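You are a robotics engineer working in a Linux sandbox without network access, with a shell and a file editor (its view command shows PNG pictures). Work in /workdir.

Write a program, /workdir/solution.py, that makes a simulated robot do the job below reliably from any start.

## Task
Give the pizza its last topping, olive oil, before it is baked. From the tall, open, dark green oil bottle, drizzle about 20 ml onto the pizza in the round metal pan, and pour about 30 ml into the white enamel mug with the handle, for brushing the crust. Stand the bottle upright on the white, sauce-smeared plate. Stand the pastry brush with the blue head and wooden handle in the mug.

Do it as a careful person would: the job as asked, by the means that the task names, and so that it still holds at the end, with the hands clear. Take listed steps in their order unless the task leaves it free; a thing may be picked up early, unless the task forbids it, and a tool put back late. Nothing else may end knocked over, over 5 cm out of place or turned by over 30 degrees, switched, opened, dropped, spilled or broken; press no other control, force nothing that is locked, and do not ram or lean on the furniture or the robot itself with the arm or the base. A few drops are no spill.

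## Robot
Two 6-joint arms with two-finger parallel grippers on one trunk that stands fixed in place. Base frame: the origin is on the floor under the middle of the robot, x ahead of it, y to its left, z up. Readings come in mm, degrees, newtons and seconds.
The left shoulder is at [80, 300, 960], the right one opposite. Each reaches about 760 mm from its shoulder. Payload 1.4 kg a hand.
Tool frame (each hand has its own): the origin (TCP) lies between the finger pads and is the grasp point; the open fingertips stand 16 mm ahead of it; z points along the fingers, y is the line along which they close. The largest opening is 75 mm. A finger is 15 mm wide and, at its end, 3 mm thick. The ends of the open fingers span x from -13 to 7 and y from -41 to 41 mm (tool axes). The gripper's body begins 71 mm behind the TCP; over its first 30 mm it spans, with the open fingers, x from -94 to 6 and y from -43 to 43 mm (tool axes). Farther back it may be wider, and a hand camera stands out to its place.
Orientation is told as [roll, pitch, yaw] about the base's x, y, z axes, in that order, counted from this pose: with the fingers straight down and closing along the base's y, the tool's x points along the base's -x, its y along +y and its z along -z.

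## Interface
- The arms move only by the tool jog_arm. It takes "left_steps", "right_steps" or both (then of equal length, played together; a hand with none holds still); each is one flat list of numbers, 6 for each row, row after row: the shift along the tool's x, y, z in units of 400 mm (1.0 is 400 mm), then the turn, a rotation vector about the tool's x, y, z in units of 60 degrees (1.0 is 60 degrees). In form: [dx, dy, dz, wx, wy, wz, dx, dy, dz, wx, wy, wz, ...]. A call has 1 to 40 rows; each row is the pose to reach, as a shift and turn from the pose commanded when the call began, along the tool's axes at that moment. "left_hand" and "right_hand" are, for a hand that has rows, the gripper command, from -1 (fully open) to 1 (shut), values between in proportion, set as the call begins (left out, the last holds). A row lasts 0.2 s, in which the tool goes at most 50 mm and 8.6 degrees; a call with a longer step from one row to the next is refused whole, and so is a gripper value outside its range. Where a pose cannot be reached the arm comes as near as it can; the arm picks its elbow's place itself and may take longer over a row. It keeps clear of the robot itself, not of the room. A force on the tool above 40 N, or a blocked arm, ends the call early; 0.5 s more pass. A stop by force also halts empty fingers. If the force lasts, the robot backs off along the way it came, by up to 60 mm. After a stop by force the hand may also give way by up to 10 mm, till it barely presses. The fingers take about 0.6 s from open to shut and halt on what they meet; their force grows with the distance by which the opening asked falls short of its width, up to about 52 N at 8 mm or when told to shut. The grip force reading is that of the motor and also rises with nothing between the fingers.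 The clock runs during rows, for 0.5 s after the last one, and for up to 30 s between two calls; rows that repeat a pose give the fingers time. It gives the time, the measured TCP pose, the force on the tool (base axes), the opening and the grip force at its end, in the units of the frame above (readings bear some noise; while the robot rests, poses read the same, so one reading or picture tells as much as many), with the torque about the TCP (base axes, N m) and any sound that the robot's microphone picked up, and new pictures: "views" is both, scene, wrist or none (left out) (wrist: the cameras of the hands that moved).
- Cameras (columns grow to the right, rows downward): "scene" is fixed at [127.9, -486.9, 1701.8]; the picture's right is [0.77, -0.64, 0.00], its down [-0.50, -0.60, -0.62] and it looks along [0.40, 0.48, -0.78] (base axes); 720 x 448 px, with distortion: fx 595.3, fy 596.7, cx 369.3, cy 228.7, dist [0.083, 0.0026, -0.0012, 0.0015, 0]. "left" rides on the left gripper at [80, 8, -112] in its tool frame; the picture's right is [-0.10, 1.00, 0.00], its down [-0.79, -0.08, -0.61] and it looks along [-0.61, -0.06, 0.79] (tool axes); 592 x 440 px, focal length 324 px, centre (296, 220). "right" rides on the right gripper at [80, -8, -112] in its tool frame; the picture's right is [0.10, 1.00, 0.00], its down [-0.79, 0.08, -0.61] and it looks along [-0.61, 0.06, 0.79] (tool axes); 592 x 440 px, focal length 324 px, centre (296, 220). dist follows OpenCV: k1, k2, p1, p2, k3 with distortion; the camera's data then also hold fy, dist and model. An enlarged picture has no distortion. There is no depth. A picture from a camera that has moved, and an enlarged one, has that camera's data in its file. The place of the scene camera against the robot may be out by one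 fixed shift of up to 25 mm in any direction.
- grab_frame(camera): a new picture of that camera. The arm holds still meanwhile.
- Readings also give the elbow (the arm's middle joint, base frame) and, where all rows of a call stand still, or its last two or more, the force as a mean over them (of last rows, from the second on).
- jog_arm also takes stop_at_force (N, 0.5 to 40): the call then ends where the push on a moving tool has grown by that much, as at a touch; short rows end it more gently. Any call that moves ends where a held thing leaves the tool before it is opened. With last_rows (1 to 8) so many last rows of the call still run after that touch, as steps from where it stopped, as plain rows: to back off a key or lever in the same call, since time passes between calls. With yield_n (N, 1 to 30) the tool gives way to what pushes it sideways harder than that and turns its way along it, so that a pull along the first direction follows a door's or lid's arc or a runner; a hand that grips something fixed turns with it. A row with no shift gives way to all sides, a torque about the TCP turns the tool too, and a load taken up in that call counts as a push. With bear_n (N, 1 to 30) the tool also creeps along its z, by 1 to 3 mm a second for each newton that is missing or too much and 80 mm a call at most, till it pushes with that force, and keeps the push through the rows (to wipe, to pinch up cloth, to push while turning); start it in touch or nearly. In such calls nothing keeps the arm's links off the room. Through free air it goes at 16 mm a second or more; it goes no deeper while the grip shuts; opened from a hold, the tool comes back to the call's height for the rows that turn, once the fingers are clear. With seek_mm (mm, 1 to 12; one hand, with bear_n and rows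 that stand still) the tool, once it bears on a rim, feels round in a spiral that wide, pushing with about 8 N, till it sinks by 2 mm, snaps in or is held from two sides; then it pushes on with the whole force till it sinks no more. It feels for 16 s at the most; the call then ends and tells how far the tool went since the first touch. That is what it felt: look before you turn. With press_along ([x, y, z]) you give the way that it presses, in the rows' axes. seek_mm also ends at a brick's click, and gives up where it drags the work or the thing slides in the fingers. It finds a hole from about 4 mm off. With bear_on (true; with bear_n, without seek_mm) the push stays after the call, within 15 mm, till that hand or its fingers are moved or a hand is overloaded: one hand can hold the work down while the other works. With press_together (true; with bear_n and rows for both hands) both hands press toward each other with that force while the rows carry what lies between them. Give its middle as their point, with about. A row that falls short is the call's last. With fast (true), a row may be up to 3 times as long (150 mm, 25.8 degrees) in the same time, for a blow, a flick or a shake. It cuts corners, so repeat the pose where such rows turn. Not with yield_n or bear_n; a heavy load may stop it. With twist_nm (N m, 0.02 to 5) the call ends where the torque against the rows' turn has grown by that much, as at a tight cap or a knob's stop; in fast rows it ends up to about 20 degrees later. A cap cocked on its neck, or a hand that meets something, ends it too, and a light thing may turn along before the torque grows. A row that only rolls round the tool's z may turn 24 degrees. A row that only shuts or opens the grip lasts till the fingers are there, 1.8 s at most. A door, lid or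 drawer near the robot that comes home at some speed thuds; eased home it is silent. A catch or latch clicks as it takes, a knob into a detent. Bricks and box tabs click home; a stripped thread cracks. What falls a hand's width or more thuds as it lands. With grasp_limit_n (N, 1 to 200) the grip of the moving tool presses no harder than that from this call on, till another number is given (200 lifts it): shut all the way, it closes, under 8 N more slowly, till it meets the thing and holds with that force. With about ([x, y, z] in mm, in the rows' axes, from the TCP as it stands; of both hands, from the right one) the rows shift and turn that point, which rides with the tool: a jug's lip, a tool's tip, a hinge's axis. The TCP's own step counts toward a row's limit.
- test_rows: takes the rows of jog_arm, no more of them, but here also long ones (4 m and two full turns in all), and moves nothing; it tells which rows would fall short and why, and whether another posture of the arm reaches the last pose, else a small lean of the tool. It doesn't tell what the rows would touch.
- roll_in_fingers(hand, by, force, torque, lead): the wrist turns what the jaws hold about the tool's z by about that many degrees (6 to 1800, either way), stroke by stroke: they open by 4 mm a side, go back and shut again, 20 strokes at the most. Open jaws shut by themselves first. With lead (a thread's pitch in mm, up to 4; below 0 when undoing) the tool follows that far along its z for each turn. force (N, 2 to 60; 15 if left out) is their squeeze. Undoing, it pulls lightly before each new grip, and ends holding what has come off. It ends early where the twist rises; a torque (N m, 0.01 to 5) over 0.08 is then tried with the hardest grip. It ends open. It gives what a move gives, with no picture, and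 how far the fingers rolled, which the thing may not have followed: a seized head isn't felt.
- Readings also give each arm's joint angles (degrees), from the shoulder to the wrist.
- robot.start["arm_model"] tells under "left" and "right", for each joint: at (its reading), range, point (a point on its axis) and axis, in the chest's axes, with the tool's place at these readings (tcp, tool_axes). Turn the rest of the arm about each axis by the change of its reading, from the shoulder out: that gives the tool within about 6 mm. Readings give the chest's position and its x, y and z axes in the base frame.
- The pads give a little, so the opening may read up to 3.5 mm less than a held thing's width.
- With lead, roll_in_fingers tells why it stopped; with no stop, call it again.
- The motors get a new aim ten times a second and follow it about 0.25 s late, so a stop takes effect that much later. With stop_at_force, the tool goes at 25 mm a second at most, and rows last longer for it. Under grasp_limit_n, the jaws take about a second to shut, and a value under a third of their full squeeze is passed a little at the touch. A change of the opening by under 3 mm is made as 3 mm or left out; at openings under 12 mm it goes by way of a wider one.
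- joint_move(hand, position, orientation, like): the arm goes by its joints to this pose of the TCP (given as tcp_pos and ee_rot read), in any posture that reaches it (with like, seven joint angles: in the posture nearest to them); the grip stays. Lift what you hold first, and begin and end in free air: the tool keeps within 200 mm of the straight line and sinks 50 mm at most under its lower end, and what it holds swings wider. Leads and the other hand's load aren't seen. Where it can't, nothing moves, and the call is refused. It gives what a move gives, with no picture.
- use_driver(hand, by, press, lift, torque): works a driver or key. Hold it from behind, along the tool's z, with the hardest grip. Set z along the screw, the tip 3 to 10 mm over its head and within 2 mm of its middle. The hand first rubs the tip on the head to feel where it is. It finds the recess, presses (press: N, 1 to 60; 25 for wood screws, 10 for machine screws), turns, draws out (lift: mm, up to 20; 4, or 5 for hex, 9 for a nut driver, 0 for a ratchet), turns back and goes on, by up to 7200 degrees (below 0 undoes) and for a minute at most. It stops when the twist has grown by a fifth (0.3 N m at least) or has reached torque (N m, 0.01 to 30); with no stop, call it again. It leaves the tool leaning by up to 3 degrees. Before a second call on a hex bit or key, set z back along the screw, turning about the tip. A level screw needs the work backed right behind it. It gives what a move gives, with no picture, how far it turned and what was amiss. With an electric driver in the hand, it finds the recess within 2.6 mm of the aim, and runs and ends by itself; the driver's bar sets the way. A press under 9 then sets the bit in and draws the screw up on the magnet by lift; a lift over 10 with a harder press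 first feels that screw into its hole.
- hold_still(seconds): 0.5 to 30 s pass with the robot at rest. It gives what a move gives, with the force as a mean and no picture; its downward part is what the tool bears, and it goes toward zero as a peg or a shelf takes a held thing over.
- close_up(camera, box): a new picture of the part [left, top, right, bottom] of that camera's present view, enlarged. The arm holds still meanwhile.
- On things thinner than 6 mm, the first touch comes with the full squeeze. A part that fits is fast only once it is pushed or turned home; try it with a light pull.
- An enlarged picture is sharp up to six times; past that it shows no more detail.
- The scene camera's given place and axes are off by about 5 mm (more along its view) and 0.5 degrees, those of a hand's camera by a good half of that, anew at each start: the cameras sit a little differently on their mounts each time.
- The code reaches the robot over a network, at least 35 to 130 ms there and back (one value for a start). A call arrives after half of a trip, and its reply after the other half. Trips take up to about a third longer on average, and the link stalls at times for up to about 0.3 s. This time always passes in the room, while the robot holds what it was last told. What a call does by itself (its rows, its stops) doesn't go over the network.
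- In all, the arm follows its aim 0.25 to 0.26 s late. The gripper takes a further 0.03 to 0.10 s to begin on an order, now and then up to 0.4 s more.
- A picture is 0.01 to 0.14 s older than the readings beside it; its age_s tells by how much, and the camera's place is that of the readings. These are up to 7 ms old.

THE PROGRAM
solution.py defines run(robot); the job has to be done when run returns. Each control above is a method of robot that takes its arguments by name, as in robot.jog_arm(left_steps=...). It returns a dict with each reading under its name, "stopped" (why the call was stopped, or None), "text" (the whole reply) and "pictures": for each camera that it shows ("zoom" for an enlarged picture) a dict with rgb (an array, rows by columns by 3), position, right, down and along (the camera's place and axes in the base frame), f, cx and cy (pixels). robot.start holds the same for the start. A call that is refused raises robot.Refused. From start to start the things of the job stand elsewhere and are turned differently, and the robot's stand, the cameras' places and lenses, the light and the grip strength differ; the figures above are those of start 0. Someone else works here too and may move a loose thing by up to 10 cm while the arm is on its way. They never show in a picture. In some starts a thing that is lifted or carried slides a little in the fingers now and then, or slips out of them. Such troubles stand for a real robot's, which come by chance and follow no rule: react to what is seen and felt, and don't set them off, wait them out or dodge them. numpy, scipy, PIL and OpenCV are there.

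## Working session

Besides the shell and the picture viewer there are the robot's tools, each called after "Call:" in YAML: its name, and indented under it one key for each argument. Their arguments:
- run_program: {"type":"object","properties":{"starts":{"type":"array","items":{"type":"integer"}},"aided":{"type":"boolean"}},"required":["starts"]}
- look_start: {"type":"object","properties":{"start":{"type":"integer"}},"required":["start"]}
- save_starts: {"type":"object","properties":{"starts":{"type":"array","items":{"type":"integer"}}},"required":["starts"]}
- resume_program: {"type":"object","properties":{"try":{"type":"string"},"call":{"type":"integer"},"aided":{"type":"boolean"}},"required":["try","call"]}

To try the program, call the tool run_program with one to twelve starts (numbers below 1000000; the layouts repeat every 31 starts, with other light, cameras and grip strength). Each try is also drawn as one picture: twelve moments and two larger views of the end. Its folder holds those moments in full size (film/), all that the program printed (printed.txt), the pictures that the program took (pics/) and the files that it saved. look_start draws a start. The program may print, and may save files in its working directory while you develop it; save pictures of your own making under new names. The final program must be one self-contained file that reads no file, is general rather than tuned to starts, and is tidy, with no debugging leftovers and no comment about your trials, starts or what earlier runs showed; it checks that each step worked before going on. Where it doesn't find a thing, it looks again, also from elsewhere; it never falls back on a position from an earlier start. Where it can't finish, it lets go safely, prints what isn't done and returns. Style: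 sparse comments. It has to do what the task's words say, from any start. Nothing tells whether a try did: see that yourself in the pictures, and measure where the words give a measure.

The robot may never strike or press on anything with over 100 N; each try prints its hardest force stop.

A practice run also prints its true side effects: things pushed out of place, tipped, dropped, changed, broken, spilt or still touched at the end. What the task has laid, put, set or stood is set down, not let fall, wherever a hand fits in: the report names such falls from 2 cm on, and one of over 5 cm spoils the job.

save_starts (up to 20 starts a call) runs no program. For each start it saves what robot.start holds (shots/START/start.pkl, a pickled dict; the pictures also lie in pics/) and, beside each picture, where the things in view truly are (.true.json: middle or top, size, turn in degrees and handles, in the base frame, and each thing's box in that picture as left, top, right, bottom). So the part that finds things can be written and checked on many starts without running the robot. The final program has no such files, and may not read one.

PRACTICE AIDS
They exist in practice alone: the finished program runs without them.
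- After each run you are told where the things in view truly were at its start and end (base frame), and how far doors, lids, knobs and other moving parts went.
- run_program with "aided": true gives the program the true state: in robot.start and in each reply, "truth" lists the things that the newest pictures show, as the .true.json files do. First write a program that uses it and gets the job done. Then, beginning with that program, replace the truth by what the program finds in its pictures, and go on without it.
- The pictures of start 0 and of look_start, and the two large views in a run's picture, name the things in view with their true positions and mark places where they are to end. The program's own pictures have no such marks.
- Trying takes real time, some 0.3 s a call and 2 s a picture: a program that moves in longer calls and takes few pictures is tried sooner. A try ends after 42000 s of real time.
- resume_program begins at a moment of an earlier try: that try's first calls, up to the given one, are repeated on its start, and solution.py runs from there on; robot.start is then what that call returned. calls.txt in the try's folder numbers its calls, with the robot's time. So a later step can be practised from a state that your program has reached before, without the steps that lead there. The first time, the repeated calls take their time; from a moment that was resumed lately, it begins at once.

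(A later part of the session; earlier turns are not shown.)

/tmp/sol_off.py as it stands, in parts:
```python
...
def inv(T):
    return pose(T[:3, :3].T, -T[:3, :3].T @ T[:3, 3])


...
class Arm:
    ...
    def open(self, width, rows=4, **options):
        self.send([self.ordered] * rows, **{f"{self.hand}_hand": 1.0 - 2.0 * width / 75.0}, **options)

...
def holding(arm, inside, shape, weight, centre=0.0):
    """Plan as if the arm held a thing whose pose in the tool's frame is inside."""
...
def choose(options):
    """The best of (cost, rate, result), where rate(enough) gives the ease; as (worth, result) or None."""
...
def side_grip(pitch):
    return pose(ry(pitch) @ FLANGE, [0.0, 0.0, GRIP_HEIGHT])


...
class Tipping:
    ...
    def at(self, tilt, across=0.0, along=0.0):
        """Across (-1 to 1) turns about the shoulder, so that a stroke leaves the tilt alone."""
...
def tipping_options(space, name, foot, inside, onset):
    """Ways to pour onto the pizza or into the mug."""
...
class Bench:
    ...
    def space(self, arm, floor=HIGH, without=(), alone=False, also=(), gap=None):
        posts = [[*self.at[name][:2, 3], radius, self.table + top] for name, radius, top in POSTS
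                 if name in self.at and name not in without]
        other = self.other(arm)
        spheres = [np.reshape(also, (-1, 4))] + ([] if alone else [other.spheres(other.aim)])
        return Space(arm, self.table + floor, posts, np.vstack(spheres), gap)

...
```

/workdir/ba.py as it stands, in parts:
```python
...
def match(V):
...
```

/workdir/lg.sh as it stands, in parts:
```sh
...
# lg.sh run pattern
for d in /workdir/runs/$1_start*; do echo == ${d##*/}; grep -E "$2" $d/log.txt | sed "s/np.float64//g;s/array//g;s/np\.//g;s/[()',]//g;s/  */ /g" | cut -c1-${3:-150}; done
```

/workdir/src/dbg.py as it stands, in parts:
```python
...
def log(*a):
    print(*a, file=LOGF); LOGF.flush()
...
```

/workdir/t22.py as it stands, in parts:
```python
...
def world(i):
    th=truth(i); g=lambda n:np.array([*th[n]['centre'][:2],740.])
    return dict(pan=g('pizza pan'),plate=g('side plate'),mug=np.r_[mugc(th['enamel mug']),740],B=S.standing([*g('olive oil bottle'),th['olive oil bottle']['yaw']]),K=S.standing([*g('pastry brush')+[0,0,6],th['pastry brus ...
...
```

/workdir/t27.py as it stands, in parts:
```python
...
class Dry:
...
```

```bash
cd /workdir; cat > t38.py <<'E'
import numpy as np,re,glob
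from scipy.optimize import least_squares
D=[]
for st in (1,19):
    for l in open(f'runs/013_start{st}/log.txt'):
        m=re.match(r'PASS (\w+) True spin (\S+) V (\S+) onset (\S+) over (\S+) T (\S+) late (\S+) -> (\S+)',l)
        if m and float(m[5])>0: D.append((2*(st==19)+(m[1]=='mug'),float(m[5]),float(m[6]),float(m[8])))
def sim(over,T,p,d,ramp=.6,back=.8):
    C,n,V0,tau=p; t=np.arange(0,T+3,.02); u=np.interp(t,[0,.8,.8+ramp,.8+ramp+T,.8+ramp+T+back],[over-10,over-2.5,over,over,over-10]); u=np.convolve(np.r_[[u[0]]*14,u],np.ones(15)/15,'valid')
    g=0;x=-9
    for a in u:
        x+=(a-x)*min(1,.02/max(tau,.02)); g+=.02*C*max(0,x-d-max(0,g-V0)/37)**n
    return max(0,g-V0)
for name,fix in (('free',{}),('V0=0',{2:0}),('n1.5',{1:1.5,3:0}),('n2.5',{1:2.5,3:0}),('n2.5 V0=0',{1:2.5,2:0})):
    def P(x): 
        p=list(abs(x[:4]))
        for k,v in fix.items(): p[k]=v
        return p
    f=lambda x:np.r_[[(sim(o,T,P(x),x[4]+x[5+g])-a)/(0.7+.05*a) for g,o,T,a in D],x[5:]/.3]
    r=least_squares(f,[5,1.5,3,.1,1.5,0,0,0,0],diff_step=1e-2); p=P(r.x); d=r.x[4]
    print(name,np.round(p,2),r.x[4:].round(2),'rms %.2f'%np.sqrt(np.mean(r.fun**2)),[round(sim(o,T,p,d+r.x[5+g])-a,1) for g,o,T,a in D])
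    if name in('free','n2.5'):
        for T,ramp in ((2,.6),(1,.6),(.4,.6),(.4,.2),(0,.2)):
            o=np.arange(2,9,.1); A=np.array([sim(x,T,p,d,ramp) for x in o]); s=np.gradient(A,o)
            print('  T',T,ramp,[(a,round(np.interp(a,A+o*1e-6,o),1),round(np.interp(a,A+o*1e-6,s),1)) for a in (4,9,18)])
E
python t38.py | sed 's/np.float64//g'
cat > t39.py <<'E'
from t27 import *
for i in range(31):
    w=world(i); D=Dry(i,w); J=D.J; out=[]
    arm=J.arms[0 if i in(24,26) else 1]; sp=J.space(arm,S.LOW,['bottle'],alone=True)
    for pitch in (23.,16.):
      g=S.side_grip(pitch)
      with S.holding(arm,S.inv(g),S.BOTTLE_BALLS,8.9,108.):
        for name in('pan','mug'):
            o=list(S.tipping_options(sp,name,J.at[name][:3,3],S.inv(g),84.)); r=[]
            for sk in (0,15):
                b=S.choose([(c-abs(abs(t.spin)-90)/200-(t.spot[2]-865)*(1/70-1/250),f,t) for c,f,t in o if abs(abs(t.spin)-90)==sk])
                r.append('%5.2f@%d'%(b[0],b[1].spot[2]-740) if b else '    -    ')
            out.append(' '.join(r))
    print('%2d'%i,*out,sep=' | ',flush=True)
E
python t39.py
```

```text
free [3.37 2.6  0.   0.38] [ 1.22  0.04 -0.02 -0.06  0.04] rms 0.68 [(-0.3), (1.4), (-0.7), (-0.9), (-0.8), (0.2), (1.9), (-0.0), (-2.1), (0.4), (0.3), (-2.2), (1.5), (0.1), (-0.1), (0.2), (-1.6), (0.9)]
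  T 2 0.6 [(4, (2.3), (10.3)), (9, (2.6), (15.7)), (18, (3.1), (21.5))]
  T 1 0.6 [(4, (2.7), (8.5)), (9, (3.2), (13.4)), (18, (3.7), (18.9))]
  T 0.4 0.6 [(4, (3.5), (7.4)), (9, (4.0), (11.9)), (18, (4.7), (17.2))]
  T 0.4 0.2 [(4, (4.2), (6.9)), (9, (4.7), (11.2)), (18, (5.4), (16.3))]
  T 0 0.2 [(4, (5.9), (6.6)), (9, (6.5), (10.7)), (18, (7.2), (15.6))]
V0=0 [0.08 4.84 0.   0.41] [ 0.    0.04 -0.01 -0.06  0.04] rms 0.66 [(-0.0), (1.2), (-0.9), (-0.7), (-0.7), (-0.1), (1.6), (0.6), (-2.2), (0.5), (0.1), (-2.4), (1.8), (0.2), (-0.3), (-0.0), (-1.0), (1.0)]
n1.5 [5.77 1.5  4.5  0.  ] [ 1.42  0.04 -0.02 -0.07  0.05] rms 0.83 [(-0.4), (2.1), (-0.0), (-2.3), (-0.7), (0.7), (2.4), (-1.2), (-1.8), (0.6), (0.6), (-1.9), (-0.5), (-0.3), (0.4), (0.7), (-2.7), (1.0)]
n2.5 [1.   2.5  5.28 0.  ] [ 0.35  0.03 -0.02 -0.07  0.06] rms 0.76 [(-0.3), (1.9), (-0.2), (-2.4), (-0.8), (0.4), (2.1), (-0.4), (-1.8), (0.7), (0.6), (-1.9), (-0.5), (-0.2), (0.1), (0.4), (-2.0), (1.2)]
  T 2 0.6 [(4, (2.2), (11.8)), (9, (2.6), (14.3)), (18, (3.1), (17.8))]
  T 1 0.6 [(4, (2.7), (9.9)), (9, (3.1), (12.3)), (18, (3.8), (15.7))]
  T 0.4 0.6 [(4, (3.3), (8.6)), (9, (3.8), (10.9)), (18, (4.6), (14.2))]
  T 0.4 0.2 [(4, (3.6), (7.7)), (9, (4.2), (9.8)), (18, (5.0), (12.8))]
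  T 0 0.2 [(4, (5.2), (7.1)), (9, (5.8), (9.2)), (18, (6.6), (12.2))]
n2.5 V0=0 [3.75 2.5  0.   0.38] [ 1.26  0.04 -0.02 -0.06  0.04] rms 0.68 [(-0.2), (1.4), (-0.7), (-1.0), (-0.8), (0.3), (2.0), (-0.1), (-2.1), (0.4), (0.3), (-2.2), (1.4), (0.1), (-0.0), (0.3), (-1.7), (0.8)]
 0 |  0.59@160  0.65@160 |     -      0.69@160 |  0.66@160  0.69@140 |     -      0.84@160
 1 |  0.44@160  0.28@140 |  0.21@160  0.72@160 |  0.45@160  0.49@140 |  0.22@160  0.86@160
 2 |  0.49@160  0.55@160 | -0.09@160  0.72@160 |  0.60@160  0.59@140 |  0.18@160  0.86@160
 3 |  0.65@160  0.65@160 |  0.19@160  0.72@160 |  0.66@160  0.69@140 |  0.21@160  0.86@160
 4 |  0.59@160  0.65@160 |     -      0.69@160 |  0.66@160  0.69@140 |     -      0.84@160
 5 |  0.55@160  0.55@160 |  0.16@160  0.72@160 |  0.65@160  0.68@140 |  0.19@160  0.86@160
 6 |  0.59@160  0.65@160 |     -      0.69@160 |  0.66@160  0.69@140 |  0.06@160  0.84@160
 7 |  0.65@160  0.65@160 | -0.12@160  0.72@160 |  0.66@160  0.69@140 |  0.11@160  0.85@160
 8 |  0.45@160  0.45@160 |  0.21@160  0.72@160 |  0.55@160  0.59@140 |  0.23@160  0.86@160
 9 |  0.76@160  0.75@160 |  0.02@160  0.72@160 |  0.82@160  0.89@140 |  0.18@160  0.85@160
10 |  0.59@160  0.65@160 |     -      0.70@160 |  0.75@160  0.79@140 | -0.00@160  0.84@160
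11 |  0.52@160  0.55@160 |     -      0.70@160 |  0.60@160  0.59@140 | -0.07@160  0.84@160
12 |  0.63@160  0.65@160 |     -      0.68@160 |  0.66@160  0.69@140 |     -      0.70@160
13 |  0.39@160  0.45@160 |     -      0.70@160 |  0.51@160  0.59@140 |  0.01@160  0.84@160
14 |  0.59@160  0.65@160 |     -      0.69@160 |  0.66@160  0.69@140 | -0.06@160  0.82@160
15 |  0.65@160  0.65@160 |  0.13@160  0.72@160 |  0.75@160  0.79@140 |  0.19@160  0.86@160
16 |  0.45@160  0.45@160 |  0.19@160  0.72@160 |  0.55@160  0.59@140 |  0.21@160  0.86@160
17 |  0.59@160  0.65@160 |     -      0.69@160 |  0.66@160  0.69@140 | -0.01@160  0.84@160
18 |  0.75@160  0.70@140 |     -      0.69@160 |  0.76@160  0.79@140 |  0.06@160  0.84@160
19 |  0.65@160  0.65@160 | -0.07@160  0.72@160 |  0.66@160  0.69@140 |  0.13@160  0.86@160
20 |  0.65@160  0.65@160 |  0.18@160  0.72@160 |  0.66@160  0.69@140 |  0.19@160  0.86@160
21 |  0.65@160  0.65@160 |  0.14@160  0.72@160 |  0.66@160  0.69@140 |  0.19@160  0.86@160
22 |  0.76@160  0.85@160 |     -      0.69@160 |  0.65@160  0.91@140 | -0.18@160  0.82@160
23 |  0.44@160  0.28@140 |  0.21@160  0.72@160 |  0.45@160  0.49@140 |  0.22@160  0.86@160
24 |  0.31@160  0.86@160 |     -     -0.08@160 |  0.31@140  0.91@140 |     -      0.14@140
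25 |  0.55@160  0.55@160 |  0.15@160  0.72@160 |  0.55@160  0.55@160 |  0.19@160  0.86@160
26 |     -      0.82@160 |     -      0.68@160 |     -      0.50@160 |     -      0.29@160
27 |  0.76@160  0.85@160 |     -      0.69@160 |  0.65@160  0.91@140 | -0.10@160  0.82@160
28 |  0.55@160  0.55@160 |  0.18@160  0.72@160 |  0.64@160  0.59@140 |  0.19@160  0.86@160
29 |  0.75@160  0.75@160 |     -      0.68@160 |  0.80@160  0.89@140 |     -      0.50@160
30 |  0.45@160  0.45@160 |  0.18@160  0.72@160 |  0.55@160  0.59@140 |  0.19@160  0.86@160
```

```bash
cd /workdir && ls && wc -l kin.py arm.py calib.py plan.py find.py moves.py oil.py bench.py job.py dbg.py x6.py x7.py && cat kin.py arm.py
```

```text
ba.py
dev.py
ed.py
lg.sh
lst.py
mk.sh
mm.py
mont.py
off.py
pics
runs
shots
solution.py
src
start0
t0.py
t1.py
t10.py
t11.py
t12.py
t13.py
t14.py
t15.py
t16.py
t17.py
t18.py
t19.py
t2.py
t20.py
t21.py
t22.py
t23.py
t24.py
t25.py
t26.py
t27.py
t28.py
t29.py
t3.py
t30.py
t31.py
t32.py
t33.py
t34.py
t35.py
t36.py
t37.py
t38.py
t39.py
t4.py
t5.py
t6.py
t7.py
t8.py
t9.py
v
0 totalwc: kin.py: No such file or directory
wc: arm.py: No such file or directory
wc: calib.py: No such file or directory
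wc: plan.py: No such file or directory
wc: find.py: No such file or directory
wc: moves.py: No such file or directory
wc: oil.py: No such file or directory
wc: bench.py: No such file or directory
wc: job.py: No such file or directory
wc: dbg.py: No such file or directory
wc: x6.py: No such file or directory
wc: x7.py: No such file or directory
```

```bash
cd /workdir && cat plan.py moves.py
```

```text
cat: plan.py: No such file or directory
cat: moves.py: No such file or directory
```

```bash
cd /workdir/src && cat ../mk.sh ../ed.py ../lg.sh; wc -l *.py && cat kin.py arm.py
```

```text
#!/bin/bash
cd /workdir/src; cat "$@" > ../solution.py; python -c "import ast;ast.parse(open('/workdir/solution.py').read())"; wc -l ../solution.py
def sub(f,*pairs):
    f='/workdir/src/'+f+'.py'; s=open(f).read()
    for a,b in pairs:
        assert s.count(a)==1,(f,a,s.count(a))
        s=s.replace(a,b)
    open(f,'w').write(s)
def cut(f,a,b,new):
    f='/workdir/src/'+f+'.py'; s=open(f).read(); i=s.index(a); j=s.index(b,i) if b else len(s)
    open(f,'w').write(s[:i]+new+s[j:])
#!/bin/bash
# lg.sh run pattern
for d in /workdir/runs/$1_start*; do echo == ${d##*/}; grep -E "$2" $d/log.txt | sed "s/np.float64//g;s/array//g;s/np\.//g;s/[()',]//g;s/  */ /g" | cut -c1-${3:-150}; done
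   195 arm.py
   160 bench.py
   131 calib.py
    37 dbg.py
   293 find.py
   288 job.py
   151 kin.py
   191 moves.py
    88 oil.py
    79 plan.py
    32 x1.py
    33 x2.py
    35 x3.py
    48 x4.py
    74 x5.py
    19 x6.py
    23 x7.py
    40 xarm.py
    36 xlib.py
    20 xplan.py
  1973 total
import contextlib
import functools
import itertools
import math

import cv2
import numpy as np
from scipy.spatial.transform import Rotation

UP = np.array([0.0, 0.0, 1.0])
SIDE = {"left": -1.0, "right": 1.0}
LIMITS = np.array([[-146, 171], [-86, 116], [19, 173], [-87, 87], [6, 174], [-117, 117]], float)
UPPER, FORE, WRIST = 264.0, (245.0, 60.0), 74.0
HAND = np.array([44.0, 0.0, 166.3])
FLANGE = np.array([[0.0, 0.0, 1.0], [0.0, 1.0, 0.0], [-1.0, 0.0, 0.0]])
DOWN = np.diag([-1.0, 1.0, -1.0])


def rx(deg):
    c, s = math.cos(math.radians(deg)), math.sin(math.radians(deg))
    return np.array([[1, 0, 0], [0, c, -s], [0, s, c]])


def ry(deg):
    c, s = math.cos(math.radians(deg)), math.sin(math.radians(deg))
    return np.array([[c, 0, s], [0, 1, 0], [-s, 0, c]])


def rz(deg):
    c, s = math.cos(math.radians(deg)), math.sin(math.radians(deg))
    return np.array([[c, -s, 0], [s, c, 0], [0, 0, 1]])


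def pose(R, p):
    T = np.eye(4)
    T[:3, :3], T[:3, 3] = R, p
    return T


def inv(T):
    return pose(T[:3, :3].T, -T[:3, :3].T @ T[:3, 3])


def apply(T, pts):
    return np.asarray(pts, float) @ T[:3, :3].T + T[:3, 3]


def shifted(by):
    return pose(np.eye(3), by)


def rotvec(R):
    return Rotation.from_matrix(R).as_rotvec(degrees=True)


def turned(vec):
    return cv2.Rodrigues(np.radians(np.asarray(vec, float)))[0]


def angle(A, B):
    return math.degrees(math.acos(min(1.0, max(-1.0, ((A[:3, :3] * B[:3, :3]).sum() - 1.0) / 2.0))))


def unit(v):
    return v / (np.linalg.norm(v, axis=-1, keepdims=True) + 1e-12)


def between(a, b, step):
    count = int(abs(b - a).max() / step) + 1
    return a + np.outer(np.arange(1, count + 1) / count, b - a)


def heading_of(v):
    return math.degrees(math.atan2(v[1], v[0]))


def shoulder_of(hand):
    return np.array([60.0, -300.0 * SIDE[hand], 960.0])


def chain(hand, q):
    """The tool's pose and the points shoulder, elbow, wrist, wrist's middle."""
    s = SIDE[hand]
    R = rz(s * q[0])
    shoulder = shoulder_of(hand) + 20.0 * R[:, 0]
    elbow = shoulder + UPPER * (R @ ry(q[1]))[:, 2]
    wrist = elbow + R @ ry(q[1] + q[2] - 90) @ [FORE[0], 0.0, FORE[1]]
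    R = R @ ry(q[1] + q[2] - 90 + q[3])
    middle = wrist + WRIST * R[:, 0]
    R = R @ rz(s * (90 - q[4])) @ rx(s * q[5]) @ FLANGE
    return pose(R, middle + R @ HAND), np.array([shoulder, elbow, wrist, middle])


def fk(hand, q):
    return chain(hand, q)[0]


def ik(hand, T):
    """Joint angles for a tool pose, and the mm by which the arm could stretch farther."""
    s = SIDE[hand]
    R = T[:3, :3]
    w = T[:3, 3] - R @ HAND - shoulder_of(hand)
    yaw = heading_of(w)
    z = rz(-yaw) @ R[:, 2]
    pitch = math.atan2(-z[2], z[0])
    if pitch < -math.pi / 2:
        pitch += 2 * math.pi
    swing = math.degrees(math.asin(min(1.0, max(-1.0, z[1]))))
    r = math.hypot(w[0], w[1]) - 20.0 - WRIST * math.cos(pitch)
    h = w[2] + WRIST * math.sin(pitch)
    fore = math.hypot(*FORE)
    d = min(max(math.hypot(r, h), 30.0), UPPER + fore - 0.01)
    lean = math.degrees(math.atan2(r, h) - math.acos((UPPER**2 + d * d - fore**2) / (2 * UPPER * d)))
    inner = math.degrees(math.acos((UPPER**2 + fore**2 - d * d) / (2 * UPPER * fore)))
    bend = 180.0 - inner + math.degrees(math.atan2(FORE[1], FORE[0]))
    pitch = math.degrees(pitch)
    M = (rz(yaw) @ ry(pitch) @ rz(swing)).T @ R @ FLANGE.T
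    roll = math.degrees(math.atan2(M[2, 1], M[1, 1]))
    q = np.array([s * yaw, lean, bend, pitch - (lean + bend - 90), 90 - s * swing, s * roll])
    return q, UPPER + fore - math.hypot(r, h)


def spare(q):
    return min((q - LIMITS[:, 0]).min(), (LIMITS[:, 1] - q).min())


def balls(hand, q, gap=75.0):
    """Spheres (x, y, z, r) that cover the arm; the first six are the fingers."""
    T, (shoulder, elbow, wrist, middle) = chain(hand, q)
    g, side = gap / 2, -8.0 * SIDE[hand]
    tool = np.array([[-3, g + 2, 8, 9], [-3, -g - 2, 8, 9], [-12, g + 8, -22, 17], [-12, -g - 8, -22, 17],
                     [-20, g + 14, -56, 26], [-20, -g - 14, -56, 26], [-72, g + 14, -76, 22], [-72, -g - 14, -76, 22],
                     [-70, 20, -94, 26], [-70, -20, -94, 26], [-18, 20, -94, 26], [-18, -20, -94, 26],
                     [-44, 0, -130, 40], [-44, 0, -170, 42], [30, side, -120, 14], [55, side, -117, 14],
                     [86, side, -120, 24]], float)
    up = np.cross(middle - wrist, rz(SIDE[hand] * q[0])[:, 1]) / WRIST
    links = [[*(middle + 50 * up), 42], [*(wrist + 40 * up + 0.5 * (middle - wrist)), 40], [*wrist, 48]]
    links += [[*(elbow + k * (wrist - elbow)), 52] for k in (0.75, 0.5, 0.25, 0.0)]
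    links += [[*(shoulder + k * (elbow - shoulder)), 45] for k in (0.25, 0.5, 0.75)]
    return np.vstack([np.c_[apply(T, tool[:, :3]), tool[:, 3]], links])


def levers(hand, q, point):
    """How far the point (base frame) rises for a turn of each joint, in m per radian."""
    s = SIDE[hand]
    T, (shoulder, elbow, wrist, middle) = chain(hand, q)
    across = rz(s * q[0])[:, 1]
    up = np.cross(middle - wrist, across) / WRIST
    axes = np.array([s * UP, across, across, across, -s * up, s * T[:3, 2]])
    on = np.array([shoulder, shoulder, elbow, wrist, middle, middle])
    return np.cross(axes, point - on)[:, 2] / 1000.0


FRICTION = np.array([0.15, 0.55, 0.5, 0.45, 0.4, 0.3])
STIFFNESS = np.array([80.0, 80.0, 80.0, 13.0, 14.0, 14.0])
FLEX = np.array([0.0, 0.09, 0.06, 0.5, 0.5, 0.5])
FOCAL, WIDTH, HEIGHT = 324.4, 592, 440
FINGERS = np.array([[45, 340], [190, 160], [228, 160], [228, 300], [365, 300], [365, 160], [400, 160],
                    [560, 320], [592, 440], [0, 440]], float)


class Failure(Exception):
    pass


def sample(image, uv):
    flat = uv.reshape(-1, 1, 2).astype(np.float32)
    parts = [cv2.remap(image, flat[i:i + 30000], None, cv2.INTER_LINEAR) for i in range(0, len(flat), 30000)]
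    return np.concatenate(parts).reshape(uv.shape[:-1] + image.shape[2:])


class View:
    """A hand camera's picture with its corrected pose T."""

    def __init__(self, arm, picture):
        self.arm, self.q = arm, arm.read.copy()
        self.rgb, self.f = np.asarray(picture["rgb"]), float(picture["f"])
        self.centre = np.array([picture["cx"], picture["cy"]], float) - 0.5
        u, _, v = np.linalg.svd(np.array([picture["right"], picture["down"], picture["along"]], float).T)
        self.told = pose(u @ v, picture["position"])
        self.T = arm.camera(self.q, self.told, arm.error)
        self.log = np.log(self.rgb.astype(np.float32) + 12.0)
        self.fields, self.free = {}, np.zeros(self.rgb.shape[:2], np.float32)
        self.free[3:-3, 3:-3] = 1.0
        outline = (FINGERS - [WIDTH / 2, HEIGHT / 2]) * self.f / FOCAL + self.centre
        cv2.fillPoly(self.free, [outline.astype(np.int32)], 0.0)

    def project(self, points):
        c = apply(inv(self.T), points)
        return np.where(c[..., 2:] > 20.0, c[..., :2] / np.maximum(c[..., 2:], 20.0) * self.f + self.centre, -9999.0)

    def hide(self, spheres, depth):
        """Leave out what spheres nearer than this depth cover."""
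        for uv, z, r in zip(self.project(spheres[:, :3]), apply(inv(self.T), spheres[:, :3])[:, 2], spheres[:, 3]):
            if 60.0 < z < depth and abs(uv).max() < 5000.0:
                cv2.circle(self.free, (int(uv[0]), int(uv[1])), int(r * self.f / z), 0.0, -1)


class Arm:
    """Moves one soft arm along true joint angles, making up for offsets, friction and load."""

    def __init__(self, robot, hand):
        self.robot, self.hand = robot, hand
        self.take(robot.start)
        self.sent, self.ordered = self.told, self.read.copy()
        # Six joint offsets, the camera's turn and shift on its mount, the shift of the arm's base.
        self.error = np.zeros(15)
        self.weight, self.centre, self.held = 0.0, np.zeros(3), np.zeros((0, 4))
        self.lead, self.trim = np.zeros(6), np.zeros(6)
        self.aim = self.joints()
        self.mount = inv(self.told) @ View(self, robot.start["pictures"][hand]).told

    def take(self, reply):
        get = lambda name: np.array(reply[f"{self.hand}_{name}"], float)
        self.told = pose(Rotation.from_euler("xyz", get("ee_rot"), degrees=True).as_matrix() @ DOWN, get("tcp_pos"))
        self.read, self.gap, self.clock = np.delete(get("joint angles"), 2), float(get("finger_gap")), reply["clock"]

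    def hold(self, inside, shape, weight, centre):
        self.weight, self.centre = weight, apply(inside, centre * UP)
        self.held = np.c_[apply(inside, shape[:, :3]), shape[:, 3]]

    def weigh(self):
        """Take the load from how far the joints sag."""
        give = levers(self.hand, self.aim, apply(fk(self.hand, self.aim), self.centre)) / STIFFNESS
        self.weight = max(0.0, float(np.radians(self.ordered - self.lead - self.read) @ give / (give @ give)))
        self.trim = np.zeros(6)

    def burden(self, q):
        """Torques with which the load pulls at the joints."""
        if not self.weight:
            return np.zeros(6)
        return -self.weight * levers(self.hand, q, apply(fk(self.hand, q), self.centre))

    def offsets(self, q, error):
        own = -9.0 * levers(self.hand, q, apply(fk(self.hand, q), [-44.0, 0.0, -120.0]))
        return error[:6] + FLEX * own

    def correction(self, q, error):
        return shifted(error[12:]) @ fk(self.hand, q + self.offsets(q, error)) @ inv(fk(self.hand, q))

    def camera(self, q, told, error):
        return self.correction(q, error) @ told @ pose(turned(error[6:9]), error[9:12])

    def joints(self):
        return self.read + self.offsets(self.read, self.error)

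    def tool(self):
        return self.correction(self.read, self.error) @ self.told

    def pose_at(self, q):
        return shifted(self.error[12:]) @ fk(self.hand, q)

    def motors(self, q):
        return q - self.offsets(q, self.error) - np.degrees(self.burden(q) / STIFFNESS)

    def solve(self, T):
        """True joint angles for a tool pose, and the degrees that the motors have to spare."""
        q, stretch = ik(self.hand, shifted(-self.error[12:]) @ T)
        room = min(spare(q - self.error[:6]), 0.6 * stretch)
        return q, min(room, spare(self.motors(q))) if room > -9.0 else room

    def spheres(self, q, gap=None):
        own = balls(self.hand, q, self.gap if gap is None else gap)
        both = np.vstack([np.c_[apply(fk(self.hand, q), self.held[:, :3]), self.held[:, 3]], own]) if len(self.held) else own
        return both + [*self.error[12:], 0.0]

    def send(self, orders, **options):
        poses = [fk(self.hand, np.clip(q, LIMITS[:, 0], LIMITS[:, 1])) for q in orders]
        steps = []
        for T in poses:
            D = inv(self.sent) @ T
            steps += [*(D[:3, 3] / 400.0), *(rotvec(D[:3, :3]) / 60.0)]
        reply = self.robot.jog_arm(**{f"{self.hand}_steps": [float(v) for v in steps]}, **options)
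        self.take(reply)
        self.sent, self.ordered = poses[-1], orders[-1]
        if reply["stopped"]:
            self.anchor()
            raise Failure(f"the {self.hand} arm was stopped: {reply['stopped']}")

    def anchor(self):
        """Make the commanded pose known again after a stop."""
        self.aim, self.lead, self.trim = self.joints(), np.zeros(6), np.zeros(6)
        self.ordered = np.clip(self.motors(self.aim), LIMITS[:, 0], LIMITS[:, 1])
        self.sent = fk(self.hand, self.ordered)
        angles = Rotation.from_matrix(self.sent[:3, :3] @ DOWN).as_euler("xyz", degrees=True)
        self.take(self.robot.joint_move(hand=self.hand, position=self.sent[:3, 3].tolist(), orientation=angles.tolist(),
                                        like=np.insert(self.ordered, 2, 0.0).tolist()))

    def follow(self, path, speed=1.0, ease=3, rest=0):
        """Go through the joint waypoints; at speed 1 a row is 30 mm or 5 degrees."""
        dense = np.array([self.aim] + [q for a, b in zip([self.aim, *path], path) for q in between(a, b, 2.0)])
        poses = [fk(self.hand, q) for q in dense]
        cost = [max(np.linalg.norm(b[:3, 3] - a[:3, 3]) / 30.0, angle(a, b) / 5.0) for a, b in zip(poses, poses[1:])]
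        time = np.r_[0.0, np.cumsum(np.maximum(cost, abs(np.diff(dense, axis=0)).max(1) / 7.0 + 1e-9))] / speed
        stops = np.linspace(0.0, time[-1], int(time[-1]) + 2)[1:]
        self.play(np.array([np.interp(stops, time, column) for column in dense.T]).T, ease, rest)

    def play(self, rows, ease=2, rest=0):
        """Go through joint angles that lie a row apart, smoothed over ease rows."""
        for part in np.array_split(rows, len(rows) // (40 - ease - rest) + 1):
            orders = [self.ordered] * (ease - 1)
            for q in part:
                self.lead = np.clip(self.lead + 3.0 * (q - self.aim), -FRICTION, FRICTION)
                self.trim = self.trim * math.exp(-abs(q - self.aim).max() / 40.0)
                self.aim = q
                orders.append(self.motors(q) + self.lead + self.trim)
            orders += [orders[-1]] * (ease - 1 + rest)
            self.send([np.mean(orders[i:i + ease], axis=0) for i in range(len(orders) - ease + 1)])

    def line(self, start, end):
        """Joint waypoints on a straight line between two tool poses, or None."""
        turn = rotvec(start[:3, :3].T @ end[:3, :3])
        count = int(max(np.linalg.norm(end[:3, 3] - start[:3, 3]) / 20.0, np.linalg.norm(turn) / 8.0)) + 1
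        path = [self.solve(pose(start[:3, :3] @ turned(turn * t), start[:3, 3] * (1 - t) + end[:3, 3] * t))
                for t in np.arange(1, count + 1) / count]
        return [q for q, _ in path] if min(room for _, room in path) > -9.0 else None

    def glide(self, T, **options):
        path = self.line(self.pose_at(self.aim), T)
        if path is None:
            raise Failure(f"the {self.hand} arm cannot reach {T[:3, 3].round()}")
        self.follow(path, **options)

    def miss(self):
        return self.pose_at(self.aim)[:3, 3] - self.tool()[:3, 3]

    def settle(self, within=1.5, tries=4):
        for _ in range(tries):
            off = self.aim - self.joints()
            if np.linalg.norm(self.miss()) < within and abs(off).max() < within / 2.0:
                break
            self.trim = np.clip(self.trim + 0.9 * off * (abs(off) > 0.08), -4.0, 4.0)
            self.follow([self.aim], ease=2)

    def open(self, width, rows=4, **options):
        self.send([self.ordered] * rows, **{f"{self.hand}_hand": 1.0 - 2.0 * width / 75.0}, **options)

    def look(self, point=None, zoom=1.0):
        if zoom <= 1.0:
            return View(self, self.robot.grab_frame(camera=self.hand)["pictures"][self.hand])
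        c = apply(inv(self.camera(self.read, self.told @ self.mount, self.error)), point)
        size = np.array([WIDTH, HEIGHT])
        half = np.round(size / 2.0 / zoom)
        middle = np.clip(np.round(c[:2] / c[2] * FOCAL + size / 2.0), half, size - half)
        box = [int(v) for v in (*(middle - half), *(middle + half))]
        return View(self, self.robot.close_up(camera=self.hand, box=box)["pictures"]["zoom"])
```

```bash
cd /workdir/src && cat plan.py moves.py
```

```text
REST = np.array([-35.0, 0.0, 85.0, 75.0, 90.0, 0.0])
SURVEY = np.array([[-50, 5, 75, 80, 75, -75], [-30, -10, 90, 80, 70, -70], [-5, 25, 55, 80, 50, -60],
                   [15, 25, 55, 80, 50, -90], [40, -20, 95, 75, 100, -10], [50, -10, 90, 75, 115, 50],
                   [45, -15, 95, 80, 110, 65], [10, -15, 95, 80, 115, 65], REST], float)
SURVEY_AGAIN = np.vstack([(SURVEY[:-2] + SURVEY[1:-1]) / 2.0, REST])
STAND, STAND_HALF = np.array([30.0, 0.0, 600.0]), np.array([135.0, 445.0, 285.0])


def gaps(spheres, others):
    return np.linalg.norm(spheres[:, None, :3] - others[:, :3], axis=2) - spheres[:, 3:] - others[:, 3]


class Space:
    """What an arm keeps clear of: a floor, upright posts (x, y, radius, top) and spheres."""

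    def __init__(self, arm, floor, posts=(), spheres=(), gap=None):
        """With a gap, the fingers are that far open and may reach down through the floor."""
        self.arm, self.floor, self.gap = arm, floor, gap
        self.posts, self.others = np.reshape(posts, (-1, 4)), np.reshape(spheres, (-1, 4))

    def room(self, q):
        s = self.arm.spheres(q, self.gap)
        p, r = s[:, :3], s[:, 3]
        stand = np.linalg.norm(np.maximum(abs(p[:-3] - STAND) - STAND_HALF, 0.0), axis=1) - r[:-3]
        room = min((p[:, 2] - r)[6 if self.gap else 0:].min() - self.floor, stand.min(), (np.hypot(p[:, 0] + 50.0, p[:, 1]) - r).min() - 40.0,
                   gaps(s[:-10], s[-4:]).min() + 10.0)
        if len(self.posts):
            aside = np.linalg.norm(p[:, None, :2] - self.posts[:, :2], axis=2) - self.posts[:, 2]
            room = min(room, (np.hypot(np.maximum(aside, 0.0), np.maximum(p[:, 2:] - self.posts[:, 3], 0.0)) - r[:, None]).min())
        return min(room, gaps(s, self.others).min() - 10.0) if len(self.others) else room

    def route(self, start, goal, margin=25.0, allowed=lambda q: True):
        """Joint waypoints from start to goal, found by two growing trees, or None."""
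        ends = [(q, self.room(q) - 3.0) for q in (start, goal)]

        def fine(q):
            need = min(margin, *(room + 0.5 * abs(q - end).max() for end, room in ends))
            return self.room(q) > need and allowed(q)

        clear = lambda a, b: all(fine(q) for q in between(a, b, 3.0))
        if clear(start, goal):
            return [goal]
        random, trees = np.random.default_rng(0), ([[start]], [[goal]])
        low, high = (LIMITS + self.arm.error[:6, None] + [3.0, -3.0]).T
        for n in range(1500):
            target = start + (goal - start) * random.uniform() + random.normal(0.0, 12.0 + 0.04 * n, 6)
            target, reached = np.clip(target, low, high), []
            for tree in trees:
                branch = min(tree, key=lambda nodes: abs(nodes[-1] - target).max())
                steps = between(branch[-1], target, 3.0)
                free = list(itertools.takewhile(fine, steps))
                if len(free) == len(steps):
                    reached.append(branch + [target])
                if len(free) > 2:
                    tree.append(branch + [free[-1]])
            if len(reached) == 2:
                nodes, path = reached[0] + reached[1][-2::-1], []
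                while len(nodes) > 1:
                    far = next((k for k in range(len(nodes) - 1, 1, -1) if clear(nodes[0], nodes[k])), 1)
                    nodes = nodes[far:]
                    path.append(nodes[0])
                return path
        return None


def rise(arm, height):
    """Go straight up, leaning the fingers forward only where the wrist needs it."""
    T, path = arm.tool(), []
    across, lean = rz(SIDE[arm.hand] * arm.aim[0])[:, 1], 0.0
    for z in np.arange(T[2, 3] + 15.0, height + 15.0, 15.0):
        for lean in np.arange(lean, 60.0, 2.0):
            q, room = arm.solve(pose(turned(-lean * across) @ T[:3, :3], [*T[:2, 3], z]))
            if room > 0.0:
                path.append(q)
                break
    if path:
        arm.follow(path)


GRIP_HEIGHT, NECK_HEIGHT, CARRY = 135.0, 255.0, 20.0
BOTTLE_BALLS = np.array([[0, 0, z, 39] for z in (36, 75, 115, 155, 190)] + [[0, 0, 238, 16], [0, 0, 274, 16]], float)
BRUSH_BALLS = np.array([[u, 0, 0, 18 if u > 40 else 12] for u in range(-92, 100, 22)], float)
BRUSH_GAP = 44.0
# Where the lip goes: how far short of the vessel's middle, and how far to each side, across and along the arm.
SWEEPS = {"pan": ((0.0, (70.0, 55.0)), (20.0, (70.0, 45.0)), (40.0, (70.0, 35.0)), (60.0, (65.0, 25.0)), (80.0, (55.0, 15.0))),
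          "mug": ((0.0, (0.0, 0.0)),)}


@contextlib.contextmanager
def holding(arm, inside, shape, weight, centre=0.0):
    """Plan as if the arm held a thing whose pose in the tool's frame is inside."""
    before = arm.weight, arm.centre, arm.held
    arm.hold(inside, shape, weight, centre)
    try:
        yield
    finally:
        arm.weight, arm.centre, arm.held = before


def ease(space, poses, enough=-99.0):
    """How comfortably the arm passes these tool poses: 1 is ample, under 0 is impossible."""
    least, before = 9.0, None
    for T in poses:
        q, room = space.arm.solve(T)
        least = min(least, room / 12.0)
        if least > max(0.0, enough):
            least = min(least, (space.room(q) - 2.0) / 25.0, (84.0 - abs(q[4] - 90.0)) / 15.0)
        if least <= max(0.0, enough) or (before is not None and abs(q - before).max() > 60.0):
            return -1.0
        before = q
    return least


def choose(options):
    """The best of (cost, rate, result), where rate(enough) gives the ease; as (worth, result) or None."""
    best = None
    for cost, rate, result in sorted(options, key=lambda option: option[0]):
        enough = best[0] + cost if best else 0.0
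        if enough >= 1.0:
            break
        value = min(1.0, rate(enough))
        if value > max(0.0, enough):
            best = (value - cost, result)
    return best


def worth(choice):
    return choice[0] if choice else -1.0


def steps_at(T, steps):
    return [T @ step for step in steps]


def side_grip(pitch):
    return pose(ry(pitch) @ FLANGE, [0.0, 0.0, GRIP_HEIGHT])


def way_in(stand, grip, back):
    """Tool poses from above and behind a bottle to its grip; stand's x is the way of approach."""
    return [stand @ shifted(by) @ grip for by in ([-back, 0, 70.0], [-62.0, 0, 5.0], [-30.0, 0, 0], [0, 0, 0])]


def grasp_options(space, B, grip):
    for quarter, back in itertools.product(range(4), (100.0, 66.0)):
        face = standing([0, 0, 0, 90.0 * quarter])
        steps = way_in(face, grip, back)
        yield (100.0 - back) / 150.0, functools.partial(ease, space, steps_at(B, steps)), (steps, face)


def landing_options(space, spot, inside):
    """Ways to stand the held bottle near the spot and to draw the hand back."""
    outward = unit((spot - shoulder_of(space.arm.hand)) * [1, 1, 0])
    for short, turn, back in itertools.product(np.arange(0.0, 29.0, 4.0), range(-70, 71, 10), (100.0, 66.0)):
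        stand = standing([*(spot - short * outward), heading_of(outward) + turn])
        out = way_in(stand, inv(inside), back)
        down = [stand @ shifted([-0.4 * rise, 0.0, rise]) @ inv(inside) for rise in (90.0, 40.0)]
        down += [shifted(12.0 * UP) @ out[-1], out[-1]]

        def rate(enough, down=down, out=out):
            with holding(space.arm, inside, np.zeros((0, 4)), 0.0):
                value = ease(space, out, enough)
            return min(value, ease(space, down[:2], enough), space.arm.solve(down[-1])[1] / 12.0) if value > 0 else value

        yield short / 40.0 + abs(turn) / 400.0 + (100.0 - back) / 200.0, rate, (down, out)


class Tipping:
    """Poses of a bottle that tips toward heading, with its lip over the spot at the tilt where oil starts."""

    def __init__(self, hand, spot, sweep, heading, spin, onset):
        self.hand, self.spot, self.sweep, self.heading, self.spin, self.onset = hand, spot, sweep, heading, spin, onset

    def turn(self, tilt):
        return rz(self.heading) @ ry(tilt) @ rz(self.spin)

    def at(self, tilt, across=0.0, along=0.0):
        """Across (-1 to 1) turns about the shoulder, so that a stroke leaves the tilt alone."""
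        pivot = self.spot + 12.0 * UP - self.turn(self.onset) @ UP * (TALL - GRIP_HEIGHT)
        raised = 105.0 * max(0.0, 1.0 - (tilt / (self.onset - 6.0)) ** 2)
        out = (self.spot - shoulder_of(self.hand)) * [1, 1, 0]
        swing = rz(math.degrees(self.sweep[0] * across / np.linalg.norm(out)))
        B = pose(self.turn(tilt), pivot + raised * UP - self.turn(tilt) @ UP * GRIP_HEIGHT + self.sweep[1] * along * unit(out))
        return pose(swing, shoulder_of(self.hand) - swing @ shoulder_of(self.hand)) @ B

    def stages(self):
        """From upright to the deepest tilt and through the strokes."""
        stages = [(part * self.onset, -1.0) for part in (0.0, 0.25, 0.5, 0.75, 0.92)] + [(self.onset + 7.0, -1.0)]
        if any(self.sweep):
            stages += [(self.onset + 7.0, -1.0, 1.0), (self.onset + 7.0, 1.0, -1.0), (self.onset + 7.0, 1.0, 1.0)]
        return stages


def tipping_options(space, name, foot, inside, onset):
    """Ways to pour onto the pizza or into the mug."""
    hand = space.arm.hand
    out = unit((foot - shoulder_of(hand)) * [1, 1, 0])
    for (short, sweep), height, side, turn, skew in itertools.product(
            SWEEPS[name], (125.0, 140.0, 160.0), (-90.0, 90.0), range(-60, 61, 12), (0.0, -15.0, 15.0, -30.0, 30.0)):
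        tip = Tipping(hand, foot - short * out + height * UP, sweep, heading_of(out) + turn - side, side + skew, onset)
        rate = lambda enough, tip=tip: ease(space, (tip.at(*stage) @ inv(inside) for stage in tip.stages()[::-1]), enough)
        yield short / 200.0 + (height - 125.0) / 70.0 + abs(skew) / 200.0 + abs(turn) / 1000.0, rate, tip


def neck_grips():
    for heading, pitch in itertools.product(range(0, 360, 15), (70.0, 55.0, 40.0, 25.0, 10.0)):
        grip = pose(rz(heading) @ ry(pitch) @ FLANGE, NECK_HEIGHT * UP)
        yield (70.0 - pitch) / 400.0, [grip @ shifted(-back * UP) for back in (100.0, 60.0, 0.0)]


def brush_grips(places, leans, rolls):
    """Steps, in the brush's frame, to grips on its handle that have the fingertips at the table."""
    for along, lean, roll, flip in itertools.product(places, leans, rolls, (0.0, 180.0)):
        R = rx(roll) @ ry(lean) @ rz(flip) @ DOWN
        tips = np.array([[-9.0, 0.0, 16.0], [4.0, 0.0, 16.0]]) @ R.T
        grip = pose(R, [along, 0.0, 8.0 * abs(math.sin(math.radians(roll))) - 6.0] - tips[tips[:, 2].argmin()])
        steps = [shifted(0.5 * back * (UP - R[:, 2])) @ grip for back in (100.0, 40.0, 0.0)]
        yield abs(along - places[0]) / 200.0 + abs(lean) / 150.0 + abs(roll) / 50.0, steps


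def carry_options(space, start, goal, grips):
    """Ways to take a thing at start, carry it just off the table and leave it at goal."""
    turn = rotvec(start[:3, :3].T @ goal[:3, :3])
    way = [pose(start[:3, :3] @ turned(turn * t), start[:3, 3] * (1 - t) + goal[:3, 3] * t) for t in np.linspace(0, 1, 4)]
    for cost, steps in grips:
        poses = [start @ steps[0], *(shifted(rise * UP) @ T @ steps[-1] for T in way for rise in (0.0, CARRY)), goal @ steps[0]]
        yield cost, functools.partial(ease, space, poses), steps


def mug_way(mug, heading, lean):
    """Brush poses on the way into the mug, the last one leaning on its rim."""
    R, out = rz(heading) @ ry(90.0 - lean), rz(heading)[:, 0]
    last = 76.0 * math.tan(math.radians(lean)) - 32.0
    return [pose(R, mug + side * out + rise * UP - 103.0 * R[:, 0]) for side, rise in ((0.0, 135.0), (0.3 * last, 80.0), (last, 8.0))]


def mug_options(space, mug, inside):
    for heading, lean in itertools.product(range(0, 360, 10), (24.0, 30.0, 36.0)):
        poses = [K @ inv(inside) for K in mug_way(mug, heading, lean)]
        poses.append(shifted(25.0 * UP) @ poses[-1] @ shifted([0.0, 0.0, -60.0]))
        yield (lean - 24.0) / 40.0, functools.partial(ease, space, poses), (poses, lean)


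def viewpoints(space, target, rise, far, headings=None, hidden=(), seed=0):
    """Joint angles from which the camera sees the target past the hidden spheres, best first.

    rise, far and headings, each as (wished, tolerance), tell where the camera lies from the target."""
    arm, random, count = space.arm, np.random.default_rng(seed), 6000
    spans = [random.normal(0.0, 1.3, count).clip(-3.0, 3.0) for _ in range(3)]
    up, reach = np.radians(rise[0] + rise[1] * spans[0]), far[0] + far[1] * spans[1]
    round_ = np.radians(random.choice(headings[0], count) + headings[1] * spans[2] if headings else random.uniform(0.0, 360.0, count))
    ways = np.c_[np.cos(up) * np.cos(round_), np.cos(up) * np.sin(round_), np.sin(up)]
    pixels = np.c_[random.uniform(-110.0, 110.0, count), random.uniform(85.0, 115.0, count) - HEIGHT / 2, np.full(count, FOCAL)]
    hidden = np.reshape(hidden, (-1, 4))
    along = np.clip(ways @ (hidden[:, :3] - target).T, 0.0, reach[:, None])
    clear = np.linalg.norm(target + along[..., None] * ways[:, None] - hidden[:, :3], axis=2) > hidden[:, 3]
    frame = lambda ahead, top: np.array([ahead, unit(np.cross(top, ahead)), np.cross(ahead, unit(np.cross(top, ahead)))]).T
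    for k in np.argsort(spans[0] ** 2 + spans[1] ** 2 + spans[2] ** 2 * bool(headings) + (pixels[:, 0] / 150.0) ** 2):
        if not clear[k].all():
            continue
        seen = frame(arm.mount[:3, :3] @ unit(pixels[k]), np.array([-1.0, 0.0, 0.0]))
        for roll in (0.0, -30.0, 30.0, -60.0, 60.0, -90.0, 90.0):
            R = frame(-ways[k], UP) @ rx(roll) @ seen.T
            T = pose(R, target + reach[k] * ways[k] - R @ arm.mount[:3, 3])
            q, room = arm.solve(T)
            if room > 3.0 and abs(q[4] - 90.0) < 72.0 and space.room(q) > 28.0:
                yield q
                break
```

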